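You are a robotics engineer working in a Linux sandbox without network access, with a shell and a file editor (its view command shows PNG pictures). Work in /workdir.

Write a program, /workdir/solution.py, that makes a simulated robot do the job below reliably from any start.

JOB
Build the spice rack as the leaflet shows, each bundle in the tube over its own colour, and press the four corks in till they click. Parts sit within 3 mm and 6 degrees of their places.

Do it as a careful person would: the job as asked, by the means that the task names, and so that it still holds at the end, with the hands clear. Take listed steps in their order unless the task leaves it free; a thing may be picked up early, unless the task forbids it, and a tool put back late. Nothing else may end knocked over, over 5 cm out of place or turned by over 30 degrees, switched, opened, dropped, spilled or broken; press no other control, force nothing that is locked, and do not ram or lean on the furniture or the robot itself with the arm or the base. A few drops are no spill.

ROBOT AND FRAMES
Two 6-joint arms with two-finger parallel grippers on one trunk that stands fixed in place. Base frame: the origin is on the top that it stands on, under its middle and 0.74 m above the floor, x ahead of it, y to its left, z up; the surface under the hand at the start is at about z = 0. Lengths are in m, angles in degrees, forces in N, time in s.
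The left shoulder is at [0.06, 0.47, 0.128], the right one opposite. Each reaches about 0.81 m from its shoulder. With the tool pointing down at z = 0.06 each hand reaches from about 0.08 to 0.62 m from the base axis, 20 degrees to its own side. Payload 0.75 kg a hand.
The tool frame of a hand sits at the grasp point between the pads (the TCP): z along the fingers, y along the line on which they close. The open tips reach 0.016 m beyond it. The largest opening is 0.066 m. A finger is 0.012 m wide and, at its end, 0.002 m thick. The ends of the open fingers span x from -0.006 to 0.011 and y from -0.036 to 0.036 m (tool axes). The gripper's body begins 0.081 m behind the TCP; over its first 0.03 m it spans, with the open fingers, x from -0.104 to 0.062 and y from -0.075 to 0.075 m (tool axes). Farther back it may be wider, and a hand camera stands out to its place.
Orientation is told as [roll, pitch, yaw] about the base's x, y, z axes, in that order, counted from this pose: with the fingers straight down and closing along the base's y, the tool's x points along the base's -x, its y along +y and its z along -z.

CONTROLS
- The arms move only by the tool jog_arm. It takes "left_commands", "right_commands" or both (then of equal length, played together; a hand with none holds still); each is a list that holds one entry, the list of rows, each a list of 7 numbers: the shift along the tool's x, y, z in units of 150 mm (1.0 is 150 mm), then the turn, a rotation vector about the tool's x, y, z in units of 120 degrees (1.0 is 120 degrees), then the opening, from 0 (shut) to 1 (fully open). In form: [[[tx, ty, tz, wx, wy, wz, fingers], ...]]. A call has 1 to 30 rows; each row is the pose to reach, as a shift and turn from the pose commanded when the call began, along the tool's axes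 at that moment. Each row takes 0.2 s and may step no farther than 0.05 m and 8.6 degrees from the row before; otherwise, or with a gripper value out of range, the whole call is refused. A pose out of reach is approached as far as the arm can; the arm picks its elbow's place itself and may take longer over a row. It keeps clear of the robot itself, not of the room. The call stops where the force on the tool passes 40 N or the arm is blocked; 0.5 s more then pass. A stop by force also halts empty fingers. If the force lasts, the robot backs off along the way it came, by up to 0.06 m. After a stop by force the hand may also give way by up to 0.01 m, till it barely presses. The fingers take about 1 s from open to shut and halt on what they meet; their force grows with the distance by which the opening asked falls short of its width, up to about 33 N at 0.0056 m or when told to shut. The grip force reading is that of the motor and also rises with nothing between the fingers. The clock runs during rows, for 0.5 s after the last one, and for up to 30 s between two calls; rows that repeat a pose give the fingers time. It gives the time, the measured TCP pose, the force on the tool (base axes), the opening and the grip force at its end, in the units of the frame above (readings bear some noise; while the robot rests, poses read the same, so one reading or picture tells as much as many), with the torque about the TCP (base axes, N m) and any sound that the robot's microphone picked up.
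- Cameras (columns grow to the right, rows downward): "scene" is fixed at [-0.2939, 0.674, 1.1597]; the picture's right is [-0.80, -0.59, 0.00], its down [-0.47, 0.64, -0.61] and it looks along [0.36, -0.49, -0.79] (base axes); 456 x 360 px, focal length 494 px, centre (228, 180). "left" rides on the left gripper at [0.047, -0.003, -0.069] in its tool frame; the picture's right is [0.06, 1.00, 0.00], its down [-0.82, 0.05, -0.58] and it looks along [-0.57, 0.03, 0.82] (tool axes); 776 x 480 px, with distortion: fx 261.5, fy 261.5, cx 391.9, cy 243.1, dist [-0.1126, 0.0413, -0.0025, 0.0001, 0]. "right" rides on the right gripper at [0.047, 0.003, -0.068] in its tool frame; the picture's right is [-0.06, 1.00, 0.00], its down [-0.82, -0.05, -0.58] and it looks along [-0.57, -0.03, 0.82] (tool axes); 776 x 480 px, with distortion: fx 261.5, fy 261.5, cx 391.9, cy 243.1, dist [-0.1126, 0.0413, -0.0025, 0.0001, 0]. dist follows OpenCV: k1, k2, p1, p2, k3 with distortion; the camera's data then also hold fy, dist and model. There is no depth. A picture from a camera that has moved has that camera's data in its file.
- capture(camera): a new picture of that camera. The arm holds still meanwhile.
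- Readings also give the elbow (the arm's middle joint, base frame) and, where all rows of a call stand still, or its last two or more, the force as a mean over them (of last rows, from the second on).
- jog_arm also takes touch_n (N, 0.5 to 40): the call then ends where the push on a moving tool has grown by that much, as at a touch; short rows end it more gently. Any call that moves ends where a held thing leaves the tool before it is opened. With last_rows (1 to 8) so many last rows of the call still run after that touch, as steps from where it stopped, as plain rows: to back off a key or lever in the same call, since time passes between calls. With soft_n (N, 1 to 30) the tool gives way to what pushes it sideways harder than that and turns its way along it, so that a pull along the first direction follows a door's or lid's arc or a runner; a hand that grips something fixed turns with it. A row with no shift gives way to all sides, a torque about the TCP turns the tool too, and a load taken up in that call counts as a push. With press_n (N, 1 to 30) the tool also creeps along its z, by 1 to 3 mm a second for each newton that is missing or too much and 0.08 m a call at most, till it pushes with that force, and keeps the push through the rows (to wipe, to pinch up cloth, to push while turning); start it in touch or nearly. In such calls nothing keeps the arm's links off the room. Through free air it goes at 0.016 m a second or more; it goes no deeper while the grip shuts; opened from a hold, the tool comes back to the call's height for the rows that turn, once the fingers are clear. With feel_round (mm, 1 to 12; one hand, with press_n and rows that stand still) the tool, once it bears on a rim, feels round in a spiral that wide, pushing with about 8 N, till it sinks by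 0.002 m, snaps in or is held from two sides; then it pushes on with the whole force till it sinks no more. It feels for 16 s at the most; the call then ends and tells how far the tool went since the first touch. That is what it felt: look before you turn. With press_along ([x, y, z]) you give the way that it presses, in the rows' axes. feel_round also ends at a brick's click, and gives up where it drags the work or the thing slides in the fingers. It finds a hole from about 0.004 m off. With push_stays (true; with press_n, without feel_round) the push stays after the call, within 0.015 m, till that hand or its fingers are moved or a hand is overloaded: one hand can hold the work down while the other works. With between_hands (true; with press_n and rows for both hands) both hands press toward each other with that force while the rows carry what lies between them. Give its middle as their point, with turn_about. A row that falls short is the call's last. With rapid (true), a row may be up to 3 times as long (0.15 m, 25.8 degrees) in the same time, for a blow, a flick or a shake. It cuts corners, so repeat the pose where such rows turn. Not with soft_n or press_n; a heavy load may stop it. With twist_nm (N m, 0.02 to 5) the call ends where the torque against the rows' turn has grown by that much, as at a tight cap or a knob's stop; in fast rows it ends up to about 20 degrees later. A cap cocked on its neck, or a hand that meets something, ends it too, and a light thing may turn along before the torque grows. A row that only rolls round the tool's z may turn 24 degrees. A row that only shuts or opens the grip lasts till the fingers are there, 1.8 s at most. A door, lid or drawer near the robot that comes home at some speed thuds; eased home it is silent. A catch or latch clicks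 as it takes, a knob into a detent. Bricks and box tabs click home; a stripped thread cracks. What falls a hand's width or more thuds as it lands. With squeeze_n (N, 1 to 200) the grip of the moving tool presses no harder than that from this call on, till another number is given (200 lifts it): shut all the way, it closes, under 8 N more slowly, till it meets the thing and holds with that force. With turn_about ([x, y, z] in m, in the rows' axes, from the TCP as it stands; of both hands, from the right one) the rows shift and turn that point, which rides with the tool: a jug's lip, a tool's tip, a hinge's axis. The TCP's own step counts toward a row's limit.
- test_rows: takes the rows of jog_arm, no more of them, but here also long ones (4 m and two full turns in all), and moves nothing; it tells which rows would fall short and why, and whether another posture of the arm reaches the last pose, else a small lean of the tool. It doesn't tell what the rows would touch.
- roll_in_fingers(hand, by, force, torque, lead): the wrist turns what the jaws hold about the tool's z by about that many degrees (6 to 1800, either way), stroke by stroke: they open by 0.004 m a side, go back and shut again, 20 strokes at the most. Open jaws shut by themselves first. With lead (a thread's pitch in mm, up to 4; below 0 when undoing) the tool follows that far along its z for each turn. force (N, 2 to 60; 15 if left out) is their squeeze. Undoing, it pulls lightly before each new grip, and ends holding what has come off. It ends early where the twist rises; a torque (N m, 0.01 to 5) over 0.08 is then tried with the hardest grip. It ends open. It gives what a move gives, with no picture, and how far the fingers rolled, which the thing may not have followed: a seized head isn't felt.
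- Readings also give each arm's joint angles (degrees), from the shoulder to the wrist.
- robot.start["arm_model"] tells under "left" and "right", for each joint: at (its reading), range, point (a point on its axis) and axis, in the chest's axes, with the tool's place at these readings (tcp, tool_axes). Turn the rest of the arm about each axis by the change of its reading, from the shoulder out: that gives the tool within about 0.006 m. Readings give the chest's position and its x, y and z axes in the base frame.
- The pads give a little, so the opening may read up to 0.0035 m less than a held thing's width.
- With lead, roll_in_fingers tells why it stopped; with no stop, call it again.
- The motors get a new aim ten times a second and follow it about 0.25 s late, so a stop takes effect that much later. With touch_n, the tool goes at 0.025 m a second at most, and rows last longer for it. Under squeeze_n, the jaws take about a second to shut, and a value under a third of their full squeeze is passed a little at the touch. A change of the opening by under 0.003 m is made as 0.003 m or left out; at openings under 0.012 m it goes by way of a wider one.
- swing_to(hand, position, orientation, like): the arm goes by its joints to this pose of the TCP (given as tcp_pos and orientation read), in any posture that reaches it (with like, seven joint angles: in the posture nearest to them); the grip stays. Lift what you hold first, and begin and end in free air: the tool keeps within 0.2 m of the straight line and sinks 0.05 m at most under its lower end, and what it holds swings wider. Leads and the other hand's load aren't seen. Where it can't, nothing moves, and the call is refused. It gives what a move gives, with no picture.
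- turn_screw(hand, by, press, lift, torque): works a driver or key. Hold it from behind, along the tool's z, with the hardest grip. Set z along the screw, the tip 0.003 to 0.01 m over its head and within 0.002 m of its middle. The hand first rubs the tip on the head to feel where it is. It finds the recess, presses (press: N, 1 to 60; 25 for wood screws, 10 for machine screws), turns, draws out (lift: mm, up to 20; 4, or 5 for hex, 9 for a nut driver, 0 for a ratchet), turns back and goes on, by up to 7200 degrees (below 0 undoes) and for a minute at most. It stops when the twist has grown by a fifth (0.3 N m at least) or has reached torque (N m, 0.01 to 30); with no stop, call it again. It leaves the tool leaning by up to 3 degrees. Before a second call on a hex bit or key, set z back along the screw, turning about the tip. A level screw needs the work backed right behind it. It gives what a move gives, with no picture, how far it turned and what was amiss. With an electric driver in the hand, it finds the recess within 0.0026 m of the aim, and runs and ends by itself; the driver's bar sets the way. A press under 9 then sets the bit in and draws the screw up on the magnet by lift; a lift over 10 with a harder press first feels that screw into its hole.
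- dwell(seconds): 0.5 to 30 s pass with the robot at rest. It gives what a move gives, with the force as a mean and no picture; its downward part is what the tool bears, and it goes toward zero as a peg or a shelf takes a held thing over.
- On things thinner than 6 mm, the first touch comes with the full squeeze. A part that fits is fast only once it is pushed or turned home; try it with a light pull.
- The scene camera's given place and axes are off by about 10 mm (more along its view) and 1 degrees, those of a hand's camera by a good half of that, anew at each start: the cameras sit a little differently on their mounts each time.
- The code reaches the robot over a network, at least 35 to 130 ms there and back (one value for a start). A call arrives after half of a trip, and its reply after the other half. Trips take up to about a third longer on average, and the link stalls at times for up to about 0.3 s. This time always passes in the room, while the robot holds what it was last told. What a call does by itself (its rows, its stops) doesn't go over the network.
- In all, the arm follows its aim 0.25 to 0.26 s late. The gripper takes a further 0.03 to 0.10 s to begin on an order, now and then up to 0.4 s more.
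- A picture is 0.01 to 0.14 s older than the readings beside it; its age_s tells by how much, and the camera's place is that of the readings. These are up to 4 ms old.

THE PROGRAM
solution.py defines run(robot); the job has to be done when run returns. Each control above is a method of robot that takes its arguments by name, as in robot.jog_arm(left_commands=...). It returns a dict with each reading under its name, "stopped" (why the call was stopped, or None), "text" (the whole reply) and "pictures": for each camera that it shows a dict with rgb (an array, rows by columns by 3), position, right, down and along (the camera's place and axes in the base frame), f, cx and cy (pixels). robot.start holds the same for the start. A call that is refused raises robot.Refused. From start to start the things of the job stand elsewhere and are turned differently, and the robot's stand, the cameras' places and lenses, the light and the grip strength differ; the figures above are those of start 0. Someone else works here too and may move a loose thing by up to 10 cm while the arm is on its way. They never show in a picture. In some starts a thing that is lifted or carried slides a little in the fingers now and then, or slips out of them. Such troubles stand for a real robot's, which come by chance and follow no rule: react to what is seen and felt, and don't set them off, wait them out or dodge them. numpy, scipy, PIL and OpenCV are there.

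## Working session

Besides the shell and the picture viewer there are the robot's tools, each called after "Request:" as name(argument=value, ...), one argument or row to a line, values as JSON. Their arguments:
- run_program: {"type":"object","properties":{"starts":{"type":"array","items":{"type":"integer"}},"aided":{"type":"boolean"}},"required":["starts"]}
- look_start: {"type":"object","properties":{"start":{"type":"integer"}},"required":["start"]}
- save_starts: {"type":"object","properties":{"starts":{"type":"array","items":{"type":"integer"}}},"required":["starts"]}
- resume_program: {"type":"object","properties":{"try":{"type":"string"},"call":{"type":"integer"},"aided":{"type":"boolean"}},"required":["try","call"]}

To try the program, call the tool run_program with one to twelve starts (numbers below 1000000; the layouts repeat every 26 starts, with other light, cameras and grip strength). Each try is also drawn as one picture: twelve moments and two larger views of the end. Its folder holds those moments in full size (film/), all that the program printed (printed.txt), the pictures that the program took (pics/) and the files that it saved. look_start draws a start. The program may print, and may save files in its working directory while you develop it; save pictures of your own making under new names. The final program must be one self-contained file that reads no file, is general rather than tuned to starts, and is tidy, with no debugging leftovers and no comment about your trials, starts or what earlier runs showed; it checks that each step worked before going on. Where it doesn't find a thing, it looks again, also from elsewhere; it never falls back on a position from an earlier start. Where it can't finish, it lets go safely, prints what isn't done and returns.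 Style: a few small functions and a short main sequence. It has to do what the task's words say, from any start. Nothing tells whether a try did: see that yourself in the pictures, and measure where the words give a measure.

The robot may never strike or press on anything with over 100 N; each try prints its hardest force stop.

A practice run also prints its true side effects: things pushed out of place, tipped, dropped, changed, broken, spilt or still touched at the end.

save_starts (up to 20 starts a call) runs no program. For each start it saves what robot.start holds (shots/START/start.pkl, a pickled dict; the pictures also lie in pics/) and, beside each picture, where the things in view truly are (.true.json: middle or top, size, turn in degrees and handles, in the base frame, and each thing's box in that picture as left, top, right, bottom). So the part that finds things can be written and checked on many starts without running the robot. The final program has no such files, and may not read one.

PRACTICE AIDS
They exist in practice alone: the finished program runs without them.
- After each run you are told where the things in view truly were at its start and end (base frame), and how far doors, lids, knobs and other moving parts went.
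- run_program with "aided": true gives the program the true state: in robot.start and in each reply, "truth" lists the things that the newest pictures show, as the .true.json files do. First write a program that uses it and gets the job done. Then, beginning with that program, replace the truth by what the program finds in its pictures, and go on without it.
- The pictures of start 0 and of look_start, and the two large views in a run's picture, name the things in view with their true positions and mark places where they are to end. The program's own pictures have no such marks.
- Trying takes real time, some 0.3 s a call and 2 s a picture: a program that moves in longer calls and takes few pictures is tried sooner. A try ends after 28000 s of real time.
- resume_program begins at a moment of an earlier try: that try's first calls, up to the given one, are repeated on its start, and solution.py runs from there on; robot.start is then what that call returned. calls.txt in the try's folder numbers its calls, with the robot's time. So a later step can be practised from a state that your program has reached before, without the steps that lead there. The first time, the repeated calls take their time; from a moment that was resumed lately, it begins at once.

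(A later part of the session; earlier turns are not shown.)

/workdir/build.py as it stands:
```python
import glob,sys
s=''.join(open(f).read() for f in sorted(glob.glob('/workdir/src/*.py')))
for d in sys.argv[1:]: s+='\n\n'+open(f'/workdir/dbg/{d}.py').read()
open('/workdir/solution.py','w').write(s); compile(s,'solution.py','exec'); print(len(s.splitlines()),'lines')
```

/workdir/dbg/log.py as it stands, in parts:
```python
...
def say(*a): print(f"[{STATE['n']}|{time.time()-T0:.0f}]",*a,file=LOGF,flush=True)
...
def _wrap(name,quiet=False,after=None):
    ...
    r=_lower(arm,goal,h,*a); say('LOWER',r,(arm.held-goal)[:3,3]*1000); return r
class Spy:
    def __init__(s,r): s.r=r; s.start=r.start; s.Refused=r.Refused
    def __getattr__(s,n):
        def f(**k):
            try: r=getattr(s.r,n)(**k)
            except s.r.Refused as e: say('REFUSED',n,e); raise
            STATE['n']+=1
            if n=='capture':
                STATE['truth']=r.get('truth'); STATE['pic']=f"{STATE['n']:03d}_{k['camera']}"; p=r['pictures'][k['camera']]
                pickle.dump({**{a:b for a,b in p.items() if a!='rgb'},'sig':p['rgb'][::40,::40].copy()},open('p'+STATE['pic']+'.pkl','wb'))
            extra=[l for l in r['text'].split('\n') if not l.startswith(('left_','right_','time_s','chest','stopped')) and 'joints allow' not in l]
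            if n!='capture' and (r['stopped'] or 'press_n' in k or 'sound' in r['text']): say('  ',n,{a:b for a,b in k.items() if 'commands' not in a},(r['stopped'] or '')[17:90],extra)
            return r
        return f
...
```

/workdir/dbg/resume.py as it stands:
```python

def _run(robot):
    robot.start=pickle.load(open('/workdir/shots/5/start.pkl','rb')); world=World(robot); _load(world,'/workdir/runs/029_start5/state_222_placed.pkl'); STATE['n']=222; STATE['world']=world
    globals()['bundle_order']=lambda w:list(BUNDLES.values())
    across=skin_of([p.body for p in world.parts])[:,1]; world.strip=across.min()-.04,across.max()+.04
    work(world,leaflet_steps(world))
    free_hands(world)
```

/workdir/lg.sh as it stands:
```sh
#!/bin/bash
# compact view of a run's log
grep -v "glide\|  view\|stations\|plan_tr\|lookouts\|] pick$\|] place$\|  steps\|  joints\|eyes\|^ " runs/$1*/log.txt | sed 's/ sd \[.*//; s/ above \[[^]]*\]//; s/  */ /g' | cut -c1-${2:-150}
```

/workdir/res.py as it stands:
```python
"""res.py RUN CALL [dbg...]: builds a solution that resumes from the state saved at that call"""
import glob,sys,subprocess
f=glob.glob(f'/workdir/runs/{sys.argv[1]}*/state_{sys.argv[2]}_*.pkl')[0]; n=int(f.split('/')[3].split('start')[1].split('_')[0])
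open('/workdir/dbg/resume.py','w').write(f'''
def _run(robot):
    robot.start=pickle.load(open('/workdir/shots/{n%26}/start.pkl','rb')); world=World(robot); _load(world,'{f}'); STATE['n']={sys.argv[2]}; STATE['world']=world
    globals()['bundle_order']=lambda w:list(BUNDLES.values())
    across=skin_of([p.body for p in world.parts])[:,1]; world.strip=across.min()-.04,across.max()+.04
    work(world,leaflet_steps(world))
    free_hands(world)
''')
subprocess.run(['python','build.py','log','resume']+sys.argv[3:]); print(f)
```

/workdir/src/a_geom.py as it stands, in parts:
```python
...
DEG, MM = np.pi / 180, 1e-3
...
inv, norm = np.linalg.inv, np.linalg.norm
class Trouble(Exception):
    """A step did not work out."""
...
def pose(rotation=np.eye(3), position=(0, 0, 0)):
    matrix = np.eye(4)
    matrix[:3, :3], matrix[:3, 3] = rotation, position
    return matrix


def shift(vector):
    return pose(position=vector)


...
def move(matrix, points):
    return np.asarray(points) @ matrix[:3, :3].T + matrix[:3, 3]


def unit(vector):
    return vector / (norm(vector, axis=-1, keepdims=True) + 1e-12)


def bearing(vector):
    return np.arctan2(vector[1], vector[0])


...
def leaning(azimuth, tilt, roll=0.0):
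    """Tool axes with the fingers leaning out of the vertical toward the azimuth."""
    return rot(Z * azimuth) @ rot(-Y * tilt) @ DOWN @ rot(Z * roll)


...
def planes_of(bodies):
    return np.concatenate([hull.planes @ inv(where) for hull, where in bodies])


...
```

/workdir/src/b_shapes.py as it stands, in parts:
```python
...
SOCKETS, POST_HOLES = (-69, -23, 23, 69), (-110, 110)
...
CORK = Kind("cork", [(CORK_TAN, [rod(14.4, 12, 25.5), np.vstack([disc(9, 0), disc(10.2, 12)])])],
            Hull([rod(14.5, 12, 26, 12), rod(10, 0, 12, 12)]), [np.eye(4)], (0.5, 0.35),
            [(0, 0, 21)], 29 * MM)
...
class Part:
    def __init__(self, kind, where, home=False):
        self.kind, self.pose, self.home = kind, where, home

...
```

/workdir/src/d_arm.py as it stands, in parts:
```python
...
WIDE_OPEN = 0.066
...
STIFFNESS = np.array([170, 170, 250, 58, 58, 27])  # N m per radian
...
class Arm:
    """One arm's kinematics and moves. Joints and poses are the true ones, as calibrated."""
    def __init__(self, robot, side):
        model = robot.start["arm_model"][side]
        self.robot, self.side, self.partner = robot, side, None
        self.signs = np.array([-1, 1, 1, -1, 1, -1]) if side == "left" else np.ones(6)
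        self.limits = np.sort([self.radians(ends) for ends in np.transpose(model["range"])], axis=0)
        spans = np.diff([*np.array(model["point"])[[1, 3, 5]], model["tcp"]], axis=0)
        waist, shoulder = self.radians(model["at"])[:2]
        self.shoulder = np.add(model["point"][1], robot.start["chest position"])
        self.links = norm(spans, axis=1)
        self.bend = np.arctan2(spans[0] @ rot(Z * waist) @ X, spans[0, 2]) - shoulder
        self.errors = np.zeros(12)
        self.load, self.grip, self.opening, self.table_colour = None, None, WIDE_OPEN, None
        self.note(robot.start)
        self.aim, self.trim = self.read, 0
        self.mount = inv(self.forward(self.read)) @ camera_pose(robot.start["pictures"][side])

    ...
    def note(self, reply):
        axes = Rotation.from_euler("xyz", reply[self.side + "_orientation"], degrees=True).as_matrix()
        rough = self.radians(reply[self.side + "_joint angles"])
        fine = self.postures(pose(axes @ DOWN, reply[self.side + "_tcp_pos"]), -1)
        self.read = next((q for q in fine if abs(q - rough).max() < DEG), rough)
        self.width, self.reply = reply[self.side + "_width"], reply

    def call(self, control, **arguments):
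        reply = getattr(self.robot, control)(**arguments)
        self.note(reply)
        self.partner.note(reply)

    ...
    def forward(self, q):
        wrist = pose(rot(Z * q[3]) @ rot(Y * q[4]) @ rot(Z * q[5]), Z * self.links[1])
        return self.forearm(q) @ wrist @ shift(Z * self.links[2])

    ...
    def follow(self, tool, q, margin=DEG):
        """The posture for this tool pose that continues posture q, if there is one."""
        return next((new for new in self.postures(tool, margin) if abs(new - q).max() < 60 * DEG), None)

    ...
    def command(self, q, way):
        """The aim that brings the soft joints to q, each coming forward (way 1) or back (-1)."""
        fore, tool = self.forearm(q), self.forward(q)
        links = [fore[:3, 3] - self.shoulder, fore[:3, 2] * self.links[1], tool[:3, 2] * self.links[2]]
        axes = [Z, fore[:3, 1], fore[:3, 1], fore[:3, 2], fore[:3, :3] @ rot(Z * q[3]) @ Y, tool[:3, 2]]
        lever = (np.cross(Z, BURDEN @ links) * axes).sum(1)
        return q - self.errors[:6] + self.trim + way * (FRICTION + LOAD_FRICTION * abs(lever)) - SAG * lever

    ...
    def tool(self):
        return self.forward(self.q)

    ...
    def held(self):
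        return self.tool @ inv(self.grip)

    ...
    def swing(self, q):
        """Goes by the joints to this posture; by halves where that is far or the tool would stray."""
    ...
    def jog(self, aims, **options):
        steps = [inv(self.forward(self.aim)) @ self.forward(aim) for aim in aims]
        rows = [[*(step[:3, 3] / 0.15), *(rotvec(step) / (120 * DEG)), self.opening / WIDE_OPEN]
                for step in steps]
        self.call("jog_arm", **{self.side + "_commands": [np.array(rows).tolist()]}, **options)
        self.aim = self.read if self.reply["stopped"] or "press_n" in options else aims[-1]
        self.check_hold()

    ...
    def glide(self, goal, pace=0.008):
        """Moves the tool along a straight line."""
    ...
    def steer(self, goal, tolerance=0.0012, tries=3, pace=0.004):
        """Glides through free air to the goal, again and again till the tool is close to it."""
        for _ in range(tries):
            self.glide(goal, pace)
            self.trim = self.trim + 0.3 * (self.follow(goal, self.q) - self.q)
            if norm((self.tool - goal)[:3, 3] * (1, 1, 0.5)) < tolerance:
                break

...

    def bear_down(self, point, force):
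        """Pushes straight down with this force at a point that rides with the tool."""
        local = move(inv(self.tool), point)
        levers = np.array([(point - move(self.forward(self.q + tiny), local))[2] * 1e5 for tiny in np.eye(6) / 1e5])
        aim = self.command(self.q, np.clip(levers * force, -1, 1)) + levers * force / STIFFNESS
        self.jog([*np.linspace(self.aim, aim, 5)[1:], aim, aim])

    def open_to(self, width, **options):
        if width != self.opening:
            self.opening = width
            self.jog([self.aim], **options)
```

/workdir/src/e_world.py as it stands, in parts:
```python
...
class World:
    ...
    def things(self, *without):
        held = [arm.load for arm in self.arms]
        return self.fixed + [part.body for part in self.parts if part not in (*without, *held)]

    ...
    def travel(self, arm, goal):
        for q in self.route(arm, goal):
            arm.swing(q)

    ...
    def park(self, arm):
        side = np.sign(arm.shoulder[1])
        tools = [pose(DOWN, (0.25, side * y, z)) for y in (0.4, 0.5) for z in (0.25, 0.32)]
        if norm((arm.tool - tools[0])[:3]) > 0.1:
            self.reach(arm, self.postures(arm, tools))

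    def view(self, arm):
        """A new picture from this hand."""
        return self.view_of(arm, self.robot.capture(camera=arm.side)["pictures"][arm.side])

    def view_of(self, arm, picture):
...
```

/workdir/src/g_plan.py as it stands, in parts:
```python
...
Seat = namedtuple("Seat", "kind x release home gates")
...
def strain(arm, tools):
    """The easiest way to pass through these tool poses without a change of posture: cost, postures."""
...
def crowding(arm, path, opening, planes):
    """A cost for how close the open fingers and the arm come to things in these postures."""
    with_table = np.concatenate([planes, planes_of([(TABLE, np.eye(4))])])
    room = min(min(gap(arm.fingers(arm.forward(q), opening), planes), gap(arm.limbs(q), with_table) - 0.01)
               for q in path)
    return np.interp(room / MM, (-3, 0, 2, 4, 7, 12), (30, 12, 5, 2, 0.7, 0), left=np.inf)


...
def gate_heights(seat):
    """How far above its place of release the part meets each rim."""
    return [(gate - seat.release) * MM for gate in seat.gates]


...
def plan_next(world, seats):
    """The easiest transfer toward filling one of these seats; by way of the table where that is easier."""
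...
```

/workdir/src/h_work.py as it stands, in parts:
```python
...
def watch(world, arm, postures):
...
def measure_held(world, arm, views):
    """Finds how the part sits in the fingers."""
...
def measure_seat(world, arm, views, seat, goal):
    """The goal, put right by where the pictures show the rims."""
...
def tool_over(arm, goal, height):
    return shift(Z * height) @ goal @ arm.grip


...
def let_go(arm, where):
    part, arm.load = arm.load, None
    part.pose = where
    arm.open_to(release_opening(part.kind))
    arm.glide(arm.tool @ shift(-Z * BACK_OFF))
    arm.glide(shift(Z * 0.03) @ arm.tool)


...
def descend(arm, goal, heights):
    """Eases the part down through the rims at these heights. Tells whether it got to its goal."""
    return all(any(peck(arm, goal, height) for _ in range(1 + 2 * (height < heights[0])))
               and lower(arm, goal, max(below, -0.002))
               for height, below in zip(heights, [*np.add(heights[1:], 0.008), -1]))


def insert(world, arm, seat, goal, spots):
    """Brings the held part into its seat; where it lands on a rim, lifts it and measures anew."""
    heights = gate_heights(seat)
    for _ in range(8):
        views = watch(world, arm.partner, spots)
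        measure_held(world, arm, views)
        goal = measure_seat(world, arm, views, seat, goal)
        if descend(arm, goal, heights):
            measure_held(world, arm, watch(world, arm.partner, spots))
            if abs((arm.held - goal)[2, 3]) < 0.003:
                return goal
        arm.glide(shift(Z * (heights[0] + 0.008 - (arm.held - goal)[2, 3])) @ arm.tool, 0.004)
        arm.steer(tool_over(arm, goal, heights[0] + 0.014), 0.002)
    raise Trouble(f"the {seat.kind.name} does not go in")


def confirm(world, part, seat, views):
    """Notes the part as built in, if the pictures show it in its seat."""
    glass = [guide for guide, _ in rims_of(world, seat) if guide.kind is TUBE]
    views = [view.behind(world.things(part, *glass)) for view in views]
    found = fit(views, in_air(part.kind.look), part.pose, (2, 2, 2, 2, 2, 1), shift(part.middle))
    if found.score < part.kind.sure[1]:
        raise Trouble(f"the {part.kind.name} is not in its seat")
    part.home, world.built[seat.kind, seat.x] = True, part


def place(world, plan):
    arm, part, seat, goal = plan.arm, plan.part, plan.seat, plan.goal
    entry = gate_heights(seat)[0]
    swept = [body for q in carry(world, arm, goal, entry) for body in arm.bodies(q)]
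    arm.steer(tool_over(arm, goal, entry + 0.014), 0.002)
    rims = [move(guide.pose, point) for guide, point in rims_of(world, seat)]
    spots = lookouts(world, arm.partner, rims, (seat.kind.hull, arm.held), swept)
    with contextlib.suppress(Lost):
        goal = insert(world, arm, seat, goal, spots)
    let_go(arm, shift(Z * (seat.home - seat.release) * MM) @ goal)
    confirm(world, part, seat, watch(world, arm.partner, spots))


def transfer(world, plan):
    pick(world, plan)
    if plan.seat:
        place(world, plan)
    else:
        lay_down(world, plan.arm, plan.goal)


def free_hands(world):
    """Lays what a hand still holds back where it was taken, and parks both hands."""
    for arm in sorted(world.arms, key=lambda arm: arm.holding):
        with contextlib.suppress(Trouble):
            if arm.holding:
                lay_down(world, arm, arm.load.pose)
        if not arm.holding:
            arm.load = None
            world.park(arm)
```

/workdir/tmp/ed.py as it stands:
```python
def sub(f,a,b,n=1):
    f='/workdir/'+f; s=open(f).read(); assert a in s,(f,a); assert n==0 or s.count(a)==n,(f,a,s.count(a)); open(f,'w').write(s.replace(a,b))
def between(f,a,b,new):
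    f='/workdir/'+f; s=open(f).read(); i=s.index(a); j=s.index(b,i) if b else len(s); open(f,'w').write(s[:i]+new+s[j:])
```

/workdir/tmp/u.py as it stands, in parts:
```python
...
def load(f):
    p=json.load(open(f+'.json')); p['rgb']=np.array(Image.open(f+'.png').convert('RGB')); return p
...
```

```bash
cd /workdir && ./lg.sh 036 170 | grep -v " foot [01]\.\|REFUSED" | tail -40; tail -5 runs/036_start5/calls.txt | cut -c1-300; ls runs/036_start5 | grep state
```

```text
[248|58] LOWER False [ 3.3 2.1 91.9]
[253|66] fit#8 tube 0.54 d [ 0.2 0.7 -0.4] [ 0.8 0.2 -0. ] 53 52 51 54 50 32 51 14 14
[253|66] fit#9 rail 0.83 d [ 0.3 -0.2 0.9] [ 0. -1. -0.4] 
[255|79] PECK tube 95 False [ 0.9 -0.6 -0.4]
[260|86] fit#12 tube 0.48 d [5.5 3.3 1.1] [ 1. -2.7 0. ] 48 48 48 48 47 48 47 23 14
[260|86] fit#13 rail 0.81 d [ 0.2 -0.2 0.7] [ 0. -0.8 -0.3] 
[262|99] PECK tube 95 True [-0.3 -0.8 -5.1]
[267|111] LOWER True [ 0.3 -0.2 28.1]
[269|123] PECK tube 20 True [-0.4 -0.3 -6.2]
[270|126] LOWER True [-0. -0.8 1.1]
[273|132] fit#16 tube 0.57 d [ 0.7 -1.6 -0.2] [-0.7 -0. -0. ] 56 57 53 56 53 55 53 54 45
[279|140] fit#19 tube 0.51 d [-0.6 -0.2 0.3] [ 0.7 0.1 -0. ] 
[279|141] plan tube TABLE [ 360. -400.] right cost 6.1 open 32 from [ 217.5 -241.7 12.8] toolz [ 0. -0. -10.] toolx [-10. -0.1 -0. ] grip [-8. 0. 80.]
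[286|152] fit#20 tube 0.87 d [1.2 0.9 0.4] [0. 0. 0.] 
[297|167] plan tube -23 right cost 2.6 open 42 from [ 219.4 -280.8 12.8] toolz [-6.2 6. -5. ] toolx [-3.6 3.5 8.7] grip [ -6.9 -0. 122. ]
[302|172] fit#21 tube 0.73 d [-0.2 0.7 0.1] [-0. -0. -1.] 
[317|198] fit#24 tube 0.73 d [ 0.4 -1.2 -1.3] [-0.6 -0.9 0.2] 72 72 71 71 72 73 71 22 31
[317|198] fit#25 rail 0.71 d [ 0.4 -0.4 1.3] [0.1 1.7 0. ] 
[320|211] PECK tube 95 True [-0.8 -0.6 -8.5]
[325|224] LOWER True [-0.9 -0.3 26. ]
[327|238] PECK tube 20 True [-0.7 -0.3 -8. ]
[328|241] LOWER True [-0.8 0.8 1.2]
[331|247] fit#28 tube 0.63 d [ 1.2 -0.7 -0.6] [-0.1 -0.3 0.1] 63 57 58 61 58 59 59 21 60
[337|255] fit#31 tube 0.58 d [-1.3 0.2 0.4] [-0.3 -0.1 0. ] 
[337|258] plan cork -69 right cost 2.6 open 45 from [ 324.2 -426.9 14. ] toolz [ 3.7 3.4 -8.7] toolx [6.4 5.8 5. ] grip [-1.3 -3.8 27.9]
[342|267] fit#32 cork 1.00 d [ 0. -0. 0.] [-0. 0. 0.1] 
[354|290] fit#35 cork 0.67 d [-2.9 -1.1 -0.3] [-0.9 1.4 0.1] 67 57 64 57 64 55 64 56 60
[354|290] fit#36 tube 0.56 d [-1.2 -0.6 -0.1] [0.1 0.2 0. ] 
[356|305] PECK cork 10 True [-1.4 1. -4.6]
[357|307] LOWER True [0.7 1.4 0.2]
[360|314] fit#39 cork 0.81 d [ 0.3 -0.2 -1.4] [ 0.4 -1.4 -0.1] 81
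[361|318] PUSH 4 [3.12, 7.65, 14.69] [-0.24, 0.18, -0.02] tip [-0.1 0.1 -1.1] None [] False
[362|322] PUSH 7 [-2.26, -6.06, 12.27] [0.43, -0.15, 0.18] tip [-0.4 -1.7 -1.1] None [] False
[363|325] PUSH 10 [0.69, 2.12, 19.62] [0.64, -0.1, 0.18] tip [-0.4 -2.5 -2.1] None [] False
[364|329] PUSH 13 [3.01, 8.3, 25.93] [0.61, -0.1, 0.2] tip [-0.1 -3.2 -2.2] None [] False
[365|332] PUSH 16 [4.15, 15.02, 32.67] [0.3, -0.28, 0.08] tip [-0.2 -3.8 -2.2] None [] False
[366|334] jog_arm {} (right hand): the force on the tool passed its limit at 40 N (the reading ['stops so far: 1, the hardest at 40 N']
[366|334] Traceback (most recent call last):
KeyError: 'right_mean force'

362 570.7 s jog_arm
363 572.4 s jog_arm
364 574.3 s jog_arm
365 576.1 s jog_arm
366 577.6 s jog_arm
state_279_placed.pkl
state_297_placed.pkl
state_337_placed.pkl
state_360_cork.pkl
```

```bash
cd /workdir && grep -il "click\|thud\|sound\|heard" runs/*/log.txt runs/*/printed.txt runs/*/calls.txt 2>/dev/null | head; grep -ih "thud\|sound\|heard" runs/*/log.txt runs/*/printed.txt | cut -c1-200 | head; ls runs/036_start5 | grep -v "^fit\|^p[0-9]"; head -5 runs/036_start5/calls.txt; sed -n '/357|/,$p' runs/036_start5/log.txt | cut -c1-220 | head -30
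```

```text
runs/036_start5/log.txt
runs/036_start5/printed.txt
    say('PUSH',F,r[arm.side+'_mean force'],r[arm.side+'_wrist_torque'],'tip',(move(arm.tool@inv(t0),point)-point)*1000,r['stopped'],[k for k in r if 'sound' in k], 'click' in r['text'])
calls.txt
film
film.png
log.txt
pics
printed.txt
solution.py
state_279_placed.pkl
state_297_placed.pkl
state_337_placed.pkl
state_360_cork.pkl
1 1.5 s swing_to
2 2.5 s swing_to
3 2.6 s capture
4 9.4 s swing_to
5 9.5 s capture
[357|307]   glide r z187.4 err [0.6 1.3 2.2] [ 0.3 -0.2  0.1] tip [0.7 1.4 2.2] z 162.3 lead [-0.2 -1.4  0.6 -0.1 -0.5  0. ] w27.3 
[357|307] LOWER True [0.7 1.4 0.2]
[358|309]   view 358_left
[360|314]   view 360_left
[360|314]   fit#37 foot 0.63 d [0.2 0.1 0.1] [-0.  -0.1  0. ]  sd [1.2 1.1 1.1 0.2 0.2 0.2]
[360|314]   fit#38 foot 0.76 d [0.3 0.1 0.3] [-0.  -0.1  0. ]  sd [1.2 0.9 1.  0.2 0.2 0.1]
[360|314]   fit#39 cork 0.81 d [ 0.3 -0.2 -1.4] [ 0.4 -1.4 -0.1] 81 sd [0.7 0.5 0.5 1.7 2.5 1.9]
[361|318] PUSH 4 [3.12, 7.65, 14.69] [-0.24, 0.18, -0.02] tip [-0.1  0.1 -1.1] None [] False
[362|322] PUSH 7 [-2.26, -6.06, 12.27] [0.43, -0.15, 0.18] tip [-0.4 -1.7 -1.1] None [] False
[363|325] PUSH 10 [0.69, 2.12, 19.62] [0.64, -0.1, 0.18] tip [-0.4 -2.5 -2.1] None [] False
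[364|329] PUSH 13 [3.01, 8.3, 25.93] [0.61, -0.1, 0.2] tip [-0.1 -3.2 -2.2] None [] False
[365|332] PUSH 16 [4.15, 15.02, 32.67] [0.3, -0.28, 0.08] tip [-0.2 -3.8 -2.2] None [] False
[366|334]    jog_arm {} (right hand): the force on the tool passed its limit at 40 N (the reading ['stops so far: 1, the hardest at 40 N']
[366|334] Traceback (most recent call last):
  File "solution.py", line 1524, in run
    try: _run(Spy(robot))
         ~~~~^^^^^^^^^^^^
  File "solution.py", line 1533, in _run
    work(world,leaflet_steps(world))
    ~~~~^^^^^^^^^^^^^^^^^^^^^^^^^^^^
  File "solution.py", line 1405, in work
    return build(world, steps)
  File "solution.py", line 1397, in build
    transfer(world, plan_next(world, seats))
    ~~~~~~~~^^^^^^^^^^^^^^^^^^^^^^^^^^^^^^^^
  File "solution.py", line 1479, in transfer
    try: _transfer(w,p)
         ~~~~~~~~~^^^^^
  File "solution.py", line 1336, in transfer
    place(world, plan)
```

View /workdir/runs/036_start5/film.png

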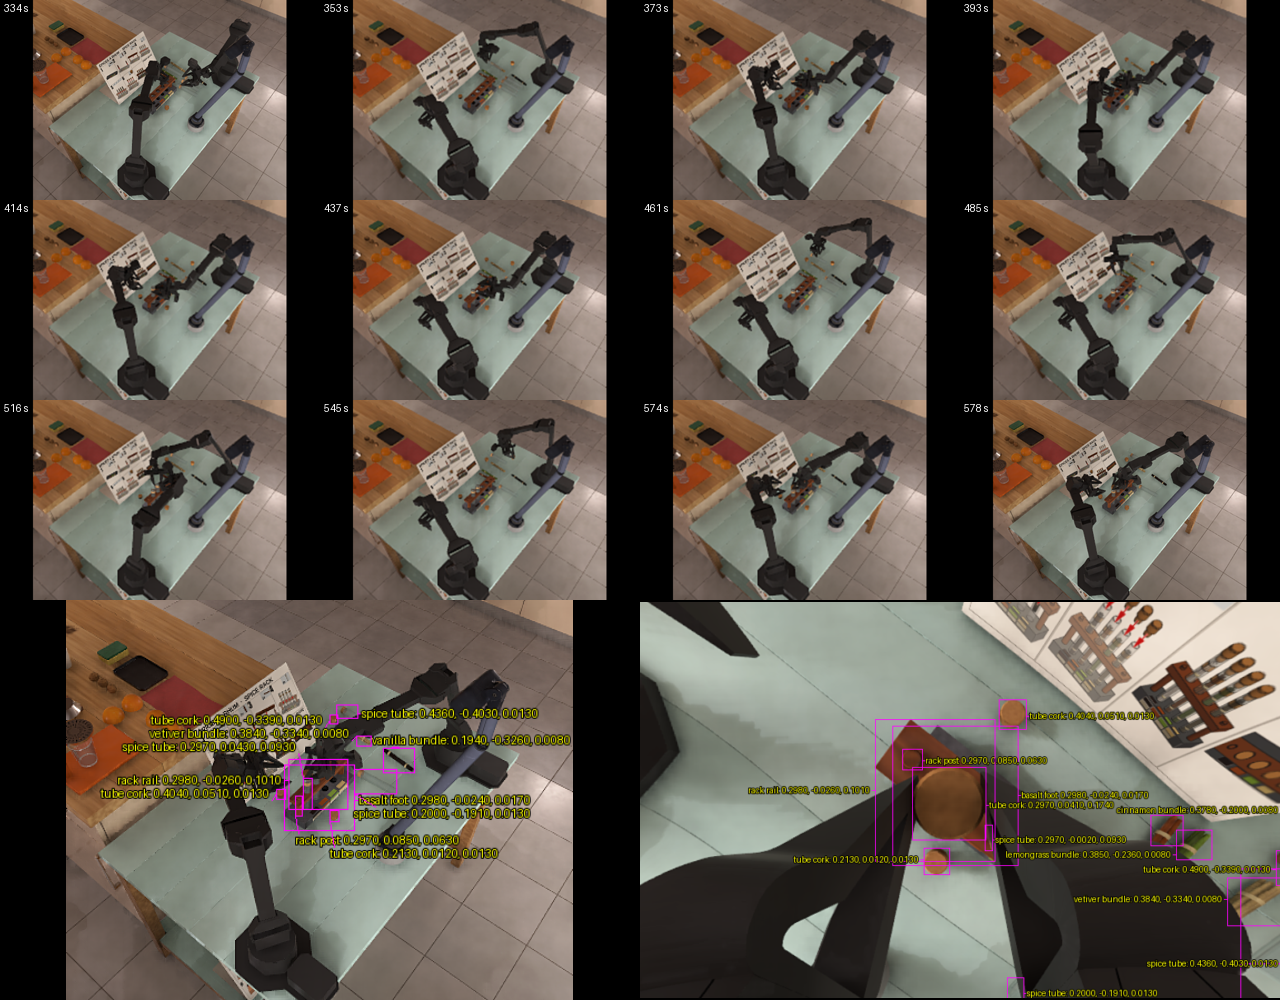

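```bash
cd /workdir && python - <<'E'
exec(open('tmp/ed.py').read())
sub('dbg/log.py',"""and 'joints allow' not in l]
            if n!='capture' and (r['stopped'] or 'press_n' in k or 'sound' in r['text']):""","""and 'joints allow' not in l and 'stops so far' not in l and l.strip()]
            if n!='capture' and (r['stopped'] or 'press_n' in k or extra):""")
E
cat > dbg/cork.py <<'E'
def ramp(arm,point):
    t0=arm.tool
    for F in range(0,16,2):
        arm.bear_down(point,F); r=arm.reply
        say('PUSH',F,r.get(arm.side+'_mean force'),r[arm.side+'_wrist_torque'],'tip',(move(arm.tool@inv(t0),point)-point)*1000,r['stopped'],'lead',(arm.aim-arm.read)/DEG,arm.read/DEG)
        if 'click' in r['text'] or r['stopped']: say(r['text'][-400:]); break
    arm.bear_down(point,0); say('PUSH 0',arm.reply[arm.side+'_mean force'],(move(arm.tool@inv(t0),point)-point)*1000)
def work(world,steps):
    arm=world.arms[1]
    ramp(arm,arm.held[:3,3])
    let_go(arm,arm.held)
E
python res.py 036 360 cork
```

```text
1547 lines
/workdir/runs/036_start5/state_360_cork.pkl
```

Request:
resume_program(
  try="036_start5",
  call=360,
  aided=true,
)

```text
start 5: the program ran to its end; ended at 592 s after 15 calls; force stops 1, the hardest at 40 N; side effects: none; picture: runs/037_start5/film.png
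truly, at the start (base frame, m): basalt foot middle [0.298, -0.024, 0.017], turned -90.0 degrees; rack post middle [0.222, 0.263, 0.011], turned 19.0 degrees; rack post middle [0.231, -0.408, 0.011], turned -127.0 degrees; rack rail middle [0.328, 0.302, 0.008], turned 78.0 degrees; spice tube middle [0.215, -0.28, 0.013], turned 90.0 degrees; spice tube middle [0.215, -0.24, 0.013], turned 90.0 degrees; spice tube middle [0.2, -0.191, 0.013], turned 92.0 degrees; spice tube middle [0.395, -0.28, 0.013], turned 90.0 degrees; vanilla bundle middle [0.194, -0.326, 0.008], turned 82.0 degrees; cinnamon bundle middle [0.378, -0.2, 0.008], turned 91.0 degrees; lemongrass bundle middle [0.385, -0.236, 0.008], turned 88.0 degrees; vetiver bundle middle [0.384, -0.334, 0.008], turned 85.0 degrees; tube cork middle [0.32, -0.427, 0.013], turned 164.0 degrees; tube cork middle [0.49, -0.339, 0.013], turned 28.0 degrees; tube cork middle [0.404, 0.051, 0.013], turned 105.0 degrees; tube cork middle [0.213, 0.012, 0.013], turned -54.0 degrees
truly, at the end (base frame, m): basalt foot middle [0.298, -0.024, 0.017], turned -90.0 degrees; rack post middle [0.297, 0.086, 0.063], turned 34.0 degrees; rack post middle [0.299, -0.134, 0.063], turned -3.0 degrees; rack rail middle [0.298, -0.025, 0.101], turned -89.0 degrees; spice tube middle [0.298, -0.001, 0.093], turned -133.0 degrees; spice tube middle [0.436, -0.404, 0.013], turned 90.0 degrees; spice tube middle [0.2, -0.191, 0.013], turned 92.0 degrees; spice tube middle [0.407, 0.017, 0.013], turned 3.0 degrees; vanilla bundle middle [0.194, -0.326, 0.008], turned 82.0 degrees; cinnamon bundle middle [0.378, -0.2, 0.008], turned 91.0 degrees; lemongrass bundle middle [0.385, -0.236, 0.008], turned 88.0 degrees; vetiver bundle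 middle [0.384, -0.334, 0.008], turned 85.0 degrees; tube cork middle [0.298, 0.045, 0.116], turned -47.0 degrees; tube cork middle [0.49, -0.339, 0.013], turned 28.0 degrees; tube cork middle [0.438, 0.054, 0.013], turned 104.0 degrees; tube cork middle [0.213, 0.012, 0.013], turned -54.0 degrees
```

```bash
cd /workdir && cat > dbg/cork.py <<'E'
_steps=leaflet_steps
def leaflet_steps(w):
    s=_steps(w); return s[:5]+[[Seat(CORK,t[0].x,163,161,(173,))] for t in s[2:5]]
_lg=let_go
def ramp(arm,point,top):
    t0=arm.tool
    for F in range(0,top,2):
        arm.bear_down(point,F); r=arm.reply
        say('PUSH',F,r.get(arm.side+'_mean force'),r[arm.side+'_wrist_torque'],'tip',(move(arm.tool@inv(t0),point)-point)*1000,r['stopped'],'lead',(arm.aim-arm.read)/DEG,arm.read/DEG)
        DATA.append((arm.side,arm.aim,arm.read,arm.errors,r.get(arm.side+'_mean force'),r[arm.side+'_wrist_torque'],point))
        if 'click' in r['text'] or r['stopped']: say(r['text'][-400:]); break
    arm.bear_down(point,0); say('PUSH 0',arm.reply[arm.side+'_mean force'],(move(arm.tool@inv(t0),point)-point)*1000)
    pickle.dump(DATA,open('stiff.pkl','wb'))
DATA=[]
def let_go(arm,where):
    if not(arm.load.kind is CORK and where[2,3]>.1): return _lg(arm,where)
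    world=STATE['world']; STATE['corks']=n=STATE.get('corks',0)+1
    if n==1:
        ramp(arm,arm.held[:3,3],17); return _lg(arm,where)
    _lg(arm,where)
    spot=move(where,Z*.027)
    tools=[pose(a,spot-a[:,2]*.016) for a in [leaning(bearing(spot-arm.shoulder),t*DEG) for t in (0,10,20,30)]]
    cost,path,tool=min(((*strain(arm,[shift(Z*.04)@t,t]),t) for t in tools),key=lambda o:o[0])
    world.travel(arm,path[0]); arm.open_to(0,squeeze_n=200); arm.steer(shift(Z*.005)@tool); arm.glide(shift(-Z*.002)@tool,.002)
    if n==2: ramp(arm,spot,21)
    else:
        t0=arm.tool
        for F in (5,10,15,20,25,30):
            arm.jog([arm.aim]*12,press_n=F,press_along=(arm.tool[:3,:3].T@-Z).tolist()); r=arm.reply
            say('PRESS',F,r.get(arm.side+'_mean force'),r[arm.side+'_force'],'tip',(move(arm.tool@inv(t0),spot)-spot)*1000)
            if 'click' in r['text'] or r['stopped']: break
        arm.swing(arm.follow(shift(Z*.02)@tool,arm.q))
    arm.glide(shift(Z*.04)@tool); arm.open_to(WIDE_OPEN)
E
python res.py 029 222 cork
```

```text
1569 lines
/workdir/runs/029_start5/state_222_placed.pkl
```

Request:
resume_program(
  try="029_start5",
  call=222,
  aided=true,
)

```text
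start 5: the program ran to its end; ended at 800 s after 287 calls; force stops 2, the hardest at 41 N; side effects: none; picture: runs/038_start5/film.png
truly, at the start (base frame, m): basalt foot middle [0.298, -0.024, 0.017], turned -90.0 degrees; rack post middle [0.222, 0.263, 0.011], turned 19.0 degrees; rack post middle [0.231, -0.408, 0.011], turned -127.0 degrees; rack rail middle [0.328, 0.302, 0.008], turned 78.0 degrees; spice tube middle [0.215, -0.28, 0.013], turned 90.0 degrees; spice tube middle [0.215, -0.24, 0.013], turned 90.0 degrees; spice tube middle [0.2, -0.191, 0.013], turned 92.0 degrees; spice tube middle [0.395, -0.28, 0.013], turned 90.0 degrees; vanilla bundle middle [0.194, -0.326, 0.008], turned 82.0 degrees; cinnamon bundle middle [0.378, -0.2, 0.008], turned 91.0 degrees; lemongrass bundle middle [0.385, -0.236, 0.008], turned 88.0 degrees; vetiver bundle middle [0.384, -0.334, 0.008], turned 85.0 degrees; tube cork middle [0.32, -0.427, 0.013], turned 164.0 degrees; tube cork middle [0.49, -0.339, 0.013], turned 28.0 degrees; tube cork middle [0.404, 0.051, 0.013], turned 105.0 degrees; tube cork middle [0.213, 0.012, 0.013], turned -54.0 degrees
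truly, at the end (base frame, m): basalt foot middle [0.298, -0.024, 0.017], turned -90.0 degrees; rack post middle [0.297, 0.086, 0.063], turned 23.0 degrees; rack post middle [0.299, -0.134, 0.063], turned 0.0 degrees; rack rail middle [0.298, -0.023, 0.101], turned -89.0 degrees; spice tube middle [0.298, 0.0, 0.093], turned -131.0 degrees; spice tube middle [0.298, -0.046, 0.093], turned -145.0 degrees; spice tube middle [0.2, -0.191, 0.013], turned 92.0 degrees; spice tube middle [0.298, 0.046, 0.093], turned 121.0 degrees; vanilla bundle middle [0.194, -0.326, 0.008], turned 82.0 degrees; cinnamon bundle middle [0.378, -0.2, 0.008], turned 91.0 degrees; lemongrass bundle middle [0.385, -0.236, 0.008], turned 88.0 degrees; vetiver bundle middle [0.384, -0.334, 0.008], turned 85.0 degrees; tube cork middle [0.298, 0.046, 0.174], turned 28.0 degrees; tube cork middle [0.298, 0.0, 0.174], turned 54.0 degrees; tube cork middle [0.404, 0.051, 0.013], turned 105.0 degrees; tube cork middle [0.299, -0.046, 0.175], turned 54.0 degrees
```

```bash
cd /workdir; ./lg.sh 038 200 | grep -v " foot [01]\.\|REFUSED" | sed -n '/plan cork/,$p' | tail -80
```

```text
[359|289] plan cork -69 right cost 2.6 open 45 from [ 324.2 -426.9 14. ] toolz [ 3.7 3.4 -8.7] toolx [6.4 5.8 5. ] grip [-3. -2.6 27.9]
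[363|295] fit#35 cork 1.00 d [-0.3 -0.2 -0.1] [ 0. 0. -0.1] 
[376|314] fit#38 cork 0.85 d [-2.2 -1.4 -1.2] [ 0.8 -0. 0.1] 85
[376|315] fit#39 tube 0.54 d [-0.4 0.6 0.4] [ 0.1 -0.3 -0. ] 
[378|326] PECK cork 10 False [ 1. 1.8 -0.2]
[384|332] fit#42 cork 0.89 d [0.6 1.1 0.3] [ 1.1 -0.9 0.2] 89
[384|332] fit#43 tube 0.50 d [-0.3 0.4 0.6] [ 0. 0.2 -0. ] 
[387|345] PECK cork 10 True [-1.9 -0.6 -7.4]
[388|347] LOWER True [ 0.6 1.3 -0.4]
[392|354] fit#46 cork 1.00 d [-0.1 0.2 -0.3] [ 0.3 -0.3 0. ] 100
[393|357] PUSH 0 [-2.78, -7.46, -4.86] [0.32, -0.2, 0.08] tip [-0.2 0.7 1. ] None lead [ 0.1 -1.2 -0.7 -0.3 0.2 -0. ] [ 69.3 25.6 65.3 -13.7 66.1 -152.6]
[394|360] PUSH 2 [-0.26, -0.32, 6.73] [-0.09, 0.06, -0.01] tip [-0.2 0.6 -0.4] None lead [ 0.1 0.1 -0.2 -0. 0.1 0.1] [ 69.3 25.8 65.3 -13.7 66.2 -152.6]
[395|363] PUSH 4 [-4.65, -12.98, 3.14] [0.47, -0.13, 0.04] tip [-0.1 0.4 -0.5] None lead [ 0. 0.6 0.1 0.2 0.4 -0. ] [ 69.3 25.8 65.3 -13.8 66.3 -152.5]
[396|366] PUSH 6 [3.58, 8.86, 17.71] [-0.2, 0.11, -0.09] tip [-0. 0.4 -0.8] None lead [0.1 1. 0.2 0.1 0.7 0.2] [ 69.3 25.8 65.3 -13.8 66.2 -152.6]
[397|369] PUSH 8 [2.98, 7.12, 19.35] [0.52, -0.15, 0.13] tip [-0.4 -0.3 -0.8] None lead [-0.1 1.6 0. 0.8 1. -0.5] [ 69.4 25.6 65.7 -14.3 66. -152.1]
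[398|373] PUSH 10 [0.88, 0.7, 18.14] [0.53, -0.1, 0.12] tip [ 0.2 -1.5 -1.3] None lead [ 0. 1.8 0.5 0.8 0.8 -0.1] [ 69.5 25.6 65.8 -14.6 66.3 -151.9]
[399|376] jog_arm {} ['heard: snap']
[399|376] PUSH 12 [-0.27, -1.67, 18.52] [0.6, -0.1, 0.16] tip [-0.3 -1.6 -2.2] None lead [-0. 2.1 0.7 0.6 1.1 -0.4] [ 69.6 25.7 65.8 -14.8 66.3 -151.5]
[400|379] PUSH 14 [-1.7, -5.77, 20.42] [0.44, -0.08, 0.15] tip [-1.5 -2.9 -2.2] None lead [-0.1 2.5 1.1 0.7 0.8 -0.1] [ 69.7 25.7 65.7 -14.8 67. -151.3]
[401|381] PUSH 16 [-0.09, 0.71, 25.48] [0.41, -0.18, 0.09] tip [-2.3 -3.8 -2.7] None lead [-0. 3. 1. 0.9 1.3 -0.3] [ 69.8 25.6 65.8 -14.9 67.2 -151. ]
[402|385] PUSH 0 [-4.14, -11.91, -6.41] [-2.8 -2.5 1. ]
[408|390] fit#49 cork 0.79 d [0.2 0.3 0. ] [ 0.7 -2.1 0. ] 
[408|393] plan cork -23 right cost 2.5 open 45 from [ 493.6 -338.1 14. ] toolz [ 1.4 2.2 -9.7] toolx [-5.2 -8.2 -2.6] grip [ 0.6 2. 28.7]
[413|400] fit#50 cork 0.98 d [ 0.3 -0.3 -0.1] [-0. -0. -0.1] 
[426|418] fit#53 cork 0.82 d [-1.2 -0.4 -0.8] [ 1.9 -1.1 0.1] 82
[426|418] fit#54 tube 0.24 d [-1. -0.1 -0.3] [-0. -0. -0.] 
[428|431] PECK cork 10 True [-0.7 -0.6 -9.3]
[428|431] LOWER True [-0.7 -0.6 0.7]
[432|439] fit#57 cork 0.97 d [-0.6 0.2 -1.1] [ 0.6 -0.4 0. ] 97
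[440|452] PUSH 0 [-1.32, -2.6, -1.54] [-0.15, 0.14, -0.03] tip [0.3 0.1 0.9] None lead [ 0.1 -1.2 -0.3 -0.1 -0.2 0.2] [62.4 11.8 84.2 1. 54.1 -4.2]
[441|455] PUSH 2 [-5.28, -8.23, 2.33] [0.09, -0.11, 0.0] tip [0.1 0.1 0.5] None lead [-0. 0.2 0.1 -0. 0.1 0. ] [62.4 11.8 84.2 1. 54.1 -4.1]
[442|459] PUSH 4 [3.25, 6.05, 15.07] [-0.36, 0.11, 0.03] tip [ 0.2 -0. -0.2] None lead [-0. 0.6 0.2 0.1 0.6 -0. ] [62.5 11.8 84.3 0.9 54. -4. ]
[443|463] PUSH 6 [-0.1, 0.46, 13.08] [0.29, -0.27, -0.01] tip [-0.6 -0.4 -0.6] None lead [ 0. 0.9 0.5 -0.2 0.5 0.1] [62.5 11.8 84.3 1. 54.2 -4. ]
[444|467] jog_arm {} ['heard: snap']
[444|467] PUSH 8 [1.64, 2.17, 16.99] [0.16, -0.14, 0.03] tip [-0.7 -1.4 -1.3] None lead [0. 1.3 0.7 0.1 0.8 0.1] [62.5 11.9 84.4 1. 54.5 -4.1]
[445|470] PUSH 10 [-0.35, -2.49, 18.0] [0.42, -0.33, 0.02] tip [-0.9 -2.5 -1.3] None lead [-0. 1.7 0.9 0.1 0.9 -0. ] [62.5 11.8 84.3 0.8 54.9 -4. ]
[446|474] PUSH 12 [1.92, 2.96, 23.64] [0.49, -0.24, 0.0] tip [-1.1 -3.3 -1.6] None lead [-0. 2. 1. 0.1 1.3 0.1] [62.5 11.8 84.3 0.6 55. -4. ]
[447|477] PUSH 14 [5.46, 11.11, 30.89] [0.13, -0.12, -0.02] tip [-1.7 -4.1 -1.4] None lead [-0. 2.4 1.3 0. 1.4 0. ] [62.5 11.7 84.3 0.6 55.3 -4. ]
[448|481] PUSH 16 [3.29, 5.34, 30.6] [0.5, -0.38, 0.05] tip [-1.5 -5.7 -1.4] None lead [0.1 2.8 1.4 0.2 1.6 0.1] [62.5 11.6 84.4 0.4 55.7 -4. ]
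[449|485] PUSH 18 [1.45, 3.79, 32.73] [0.45, -0.43, 0.0] tip [-2.3 -7. -1.8] None lead [ 0. 3.2 1.5 -0.1 1.8 0.1] [62.5 11.5 84.5 0.5 56. -4.1]
[450|488] jog_arm {} (right hand): the force on the tool passed its limit at 41 N (the reading []
[450|488] PUSH 20 [5.06, 9.38, 38.8] [-0.2, 0.21, 0.02] tip [-2.2 -8.1 -0.6] stopped in row 6 (right hand): the force on the tool passed its limit at 41 N (the readings are from after the stop); the c
[450|488] _elbow: [0.114, -0.3659, 0.4101]
right joints allow a turn about the tool's z of: [180.0, -170.0]
chest position: [0.0001, -0.0001, 0.128]
chest axes: [[1.0, 0.0, 0.0], [0.0, 1.0, 0.0], [0.0, 0.0, 1.0]]
stops so far: 1, the hardest at 41 N
stopped in row 6 (right hand): the force on the tool passed its limit at 41 N (the readings are from after the stop); the commanded pose is now the measured one
[451|491] PUSH 0 [1.03, 0.57, -5.26] [-2.4 -7.6 1.7]
[456|496] fit#60 cork 0.84 d [-0.3 -0. -0.8] [-0.4 -0.3 0. ] 
[456|497] plan cork 23 right cost 2.7 open 45 from [216.3 11.3 14. ] toolz [ 1. 4.9 -8.7] toolx [1.8 8.5 5. ] grip [ 0.2 -4. 27.9]
[460|503] fit#61 cork 0.98 d [ 0. 0.5 -0. ] [-0. 0. -0.] 
[474|529] fit#64 cork 0.78 d [-1.7 -1.8 -0.6] [-2.3 1.3 0.1] 70 71 73 72 78
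[474|529] fit#65 tube 0.34 d [-1.1 0.1 0.8] [-0.3 -0.2 0. ] 
[476|541] PECK cork 10 True [-0.6 -0.3 -5.8]
[477|543] LOWER True [-0.4 0.3 -0.8]
[480|549] fit#68 cork 1.00 d [ 0.2 0.1 -0.8] [ 2.2 -0.6 0. ] 100
[491|566] jog_arm {'press_n': 5, 'press_along': [0.17861626454036422, 0.00029149224595839554, 0.9839187695505746]} []
[491|566] PRESS 5 [7.8, 13.2, 10.22] [7.5, 11.4, 11.1] tip [-0. 0.1 -0.1]
[492|571] jog_arm {'press_n': 10, 'press_along': [0.1992557340341352, 0.00060986772340672, 0.979947335582825]} []
[492|571] PRESS 10 [6.74, 11.09, 14.95] [5.6, 10.3, 17.1] tip [-0.3 -0.3 -0.5]
[493|576] jog_arm {'press_n': 15, 'press_along': [0.21967328578450188, -0.000755207930376246, 0.975573204415549]} []
[493|576] PRESS 15 [5.6, 9.38, 20.32] [4.5, 8.8, 21.6] tip [-0.3 0.1 -0.6]
[494|582] jog_arm {'press_n': 20, 'press_along': [0.2435084039745037, -0.0006787691414408946, 0.9698985495742544]} []
[494|582] PRESS 20 [5.02, 9.21, 26.55] [5.0, 9.1, 29.1] tip [ 0.1 0.7 -0.5]
[495|588] jog_arm {'press_n': 25, 'press_along': [0.2621572421956443, -0.00026387720370290327, 0.965025134767585]} []
[495|588] PRESS 25 [5.37, 9.64, 32.43] [4.9, 9.4, 33.3] tip [ 0.3 1.1 -0.5]
[496|591] jog_arm {'press_n': 30, 'press_along': [0.2773680211810108, 0.00036509307244274704, 0.9607636793370048]} (right hand): the force on the tool passed its limit at 40 N (the reading []
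[496|591] PRESS 30 [5.96, 10.32, 35.93] [-2.7, -3.7, -0.9] tip [0.3 2. 1.1]
[504|601] fit#71 cork 0.79 d [ 0.7 -0.2 0.4] [-0.6 -1. -0. ] 
```

```bash
cd /workdir && python - <<'E'
exec(open('tmp/ed.py').read())
between('src/d_arm.py','    def bear_down(','    def open_to(','''    def push(self, point, force):
        """Bears with this force on what the tool touches at the point."""
        local = move(inv(self.tool), point)
        torques = [(move(self.forward(self.q + tiny), local) - point) @ force * 1e5 for tiny in np.eye(6) / 1e5]
        aim = self.command(self.q, np.clip(torques, -1, 1)) + torques / STIFFNESS
        self.jog([*np.linspace(self.aim, aim, 5)[1:], aim, aim])

''')
sub('src/d_arm.py','''        self.load, self.grip, self.opening, self.table_colour = None, None, WIDE_OPEN, None
''','''        self.load, self.grip, self.opening, self.table_colour = None, None, WIDE_OPEN, None
        self.clicked = False
''')
sub('src/d_arm.py','''        self.width, self.reply = reply[self.side + "_width"], reply
''','''        self.width, self.reply = reply[self.side + "_width"], reply
        self.clicked |= any(sound in reply["text"].partition("heard:")[2] for sound in ("snap", "click"))
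''')
sub('src/e_world.py','''        return self.view_of(arm, self.robot.capture(camera=arm.side)["pictures"][arm.side])
''','''        arm.call("capture", camera=arm.side)
        return self.view_of(arm, arm.reply["pictures"][arm.side])
''')
sub('src/b_shapes.py','self.kind, self.pose, self.home = kind, where, home','self.kind, self.pose, self.home, self.clicked = kind, where, home, False')
between('src/h_work.py','def insert(','def confirm(','''def insert(world, arm, seat, goal, spots):
    """Brings the held part into its seat; where it lands on a rim, lifts it and measures anew."""
    heights = gate_heights(seat)
    for _ in range(8):
        views = watch(world, arm.partner, spots)
        measure_held(world, arm, views)
        goal = measure_seat(world, arm, views, seat, goal)
        down = descend(arm, goal, heights)
        if down and heights[0] < 0.05:
            measure_held(world, arm, watch(world, arm.partner, spots))
        if arm.clicked or down and abs((arm.held - goal)[2, 3]) < 0.003:
            return goal
        arm.glide(shift(Z * (heights[0] + 0.008 - (arm.held - goal)[2, 3])) @ arm.tool, 0.004)
        arm.steer(tool_over(arm, goal, heights[0] + 0.014), 0.002)
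    raise Trouble(f"the {seat.kind.name} does not go in")


''')
sub('src/h_work.py','''    if found.score < part.kind.sure[1]:
        raise Trouble(f"the {part.kind.name} is not in its seat")''','''    if found.score < max(part.kind.sure[1], 0.22) and not glass:
        raise Trouble(f"the {part.kind.name} is not in its seat")''')
sub('src/h_work.py','''    with contextlib.suppress(Lost):
        goal = insert(world, arm, seat, goal, spots)
    let_go(arm, shift(Z * (seat.home - seat.release) * MM) @ goal)
''','''    arm.clicked = False
    with contextlib.suppress(Lost):
        goal = insert(world, arm, seat, goal, spots)
    let_go(arm, shift(Z * (seat.home - seat.release) * MM) @ goal)
    part.clicked = arm.clicked
''')
sub('src/h_work.py','''def free_hands(world):''','''def ways_to_press(world, top):
    """The ways to set the shut fingertips on this point, the easiest first: arm, tool pose, posture above."""
    ways = []
    for arm, tilt, roll in itertools.product(world.arms, (0, 10, 20, 30), (0, np.pi)):
        axes = leaning(bearing(top - arm.shoulder), tilt * DEG, roll)
        tool = pose(axes, top - axes[:, 2] * 0.016)
        cost, path = strain(arm, [shift(Z * 0.04) @ tool, tool])
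        if path:
            cost += crowding(arm, path[:1], 0, planes_of(world.things())) + tilt / 40
            ways.append((cost + abs(path[0] - arm.q).max() / 2 + world.chance.random() * world.setbacks, arm, tool, path[0]))
    return [way[1:] for way in sorted(ways, key=lambda way: way[0])]


def press(world, cork):
    """Presses the cork with the shut fingertips, harder and harder, till it clicks."""
    top = move(cork.pose, Z * 0.027)
    for (arm, tool, above), slant in zip(ways_to_press(world, top), (0, 0.25, -0.25)):
        world.park(arm.partner)
        world.travel(arm, above)
        arm.open_to(0, squeeze_n=200)
        arm.steer(shift(Z * 0.005) @ tool)
        arm.clicked = False
        arm.glide(shift(-Z * 0.002) @ tool, 0.002)
        for force in range(4, 21, 2):
            if not (arm.clicked or arm.reply["stopped"]):
                arm.push(top, force * (slant * unit((top - arm.shoulder) * (1, 1, 0)) - Z))
        arm.push(top, 0 * Z)
        arm.glide(shift(Z * 0.04) @ tool)
        if arm.clicked:
            cork.clicked = True
            return
    raise Trouble("a cork does not click")


def free_hands(world):''')
sub('src/i_job.py','''            transfer(world, plan_next(world, seats))
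''','''            transfer(world, plan_next(world, seats))
    for x in SOCKETS:
        if not world.built[CORK, x].clicked:
            press(world, world.built[CORK, x])
''')
sub('dbg/log.py','class Spy:','''_push=Arm.push
def push(self,point,force):
    t0=self.tool; _push(self,point,force); r=self.reply
    say('PUSH',self.side[0],force,r.get(self.side+'_mean force'),'tip',(move(self.tool@inv(t0),point)-point)*1000,'CLICK'*self.clicked)
Arm.push=push
_wrap('press'); _wrap('follow_foot',True); _wrap('free_hands')
_wrap('bundle_order',False,lambda r,w:say([k.name for k in r]))
class Spy:''')
E
python build.py log
```

```text
1575 lines
```

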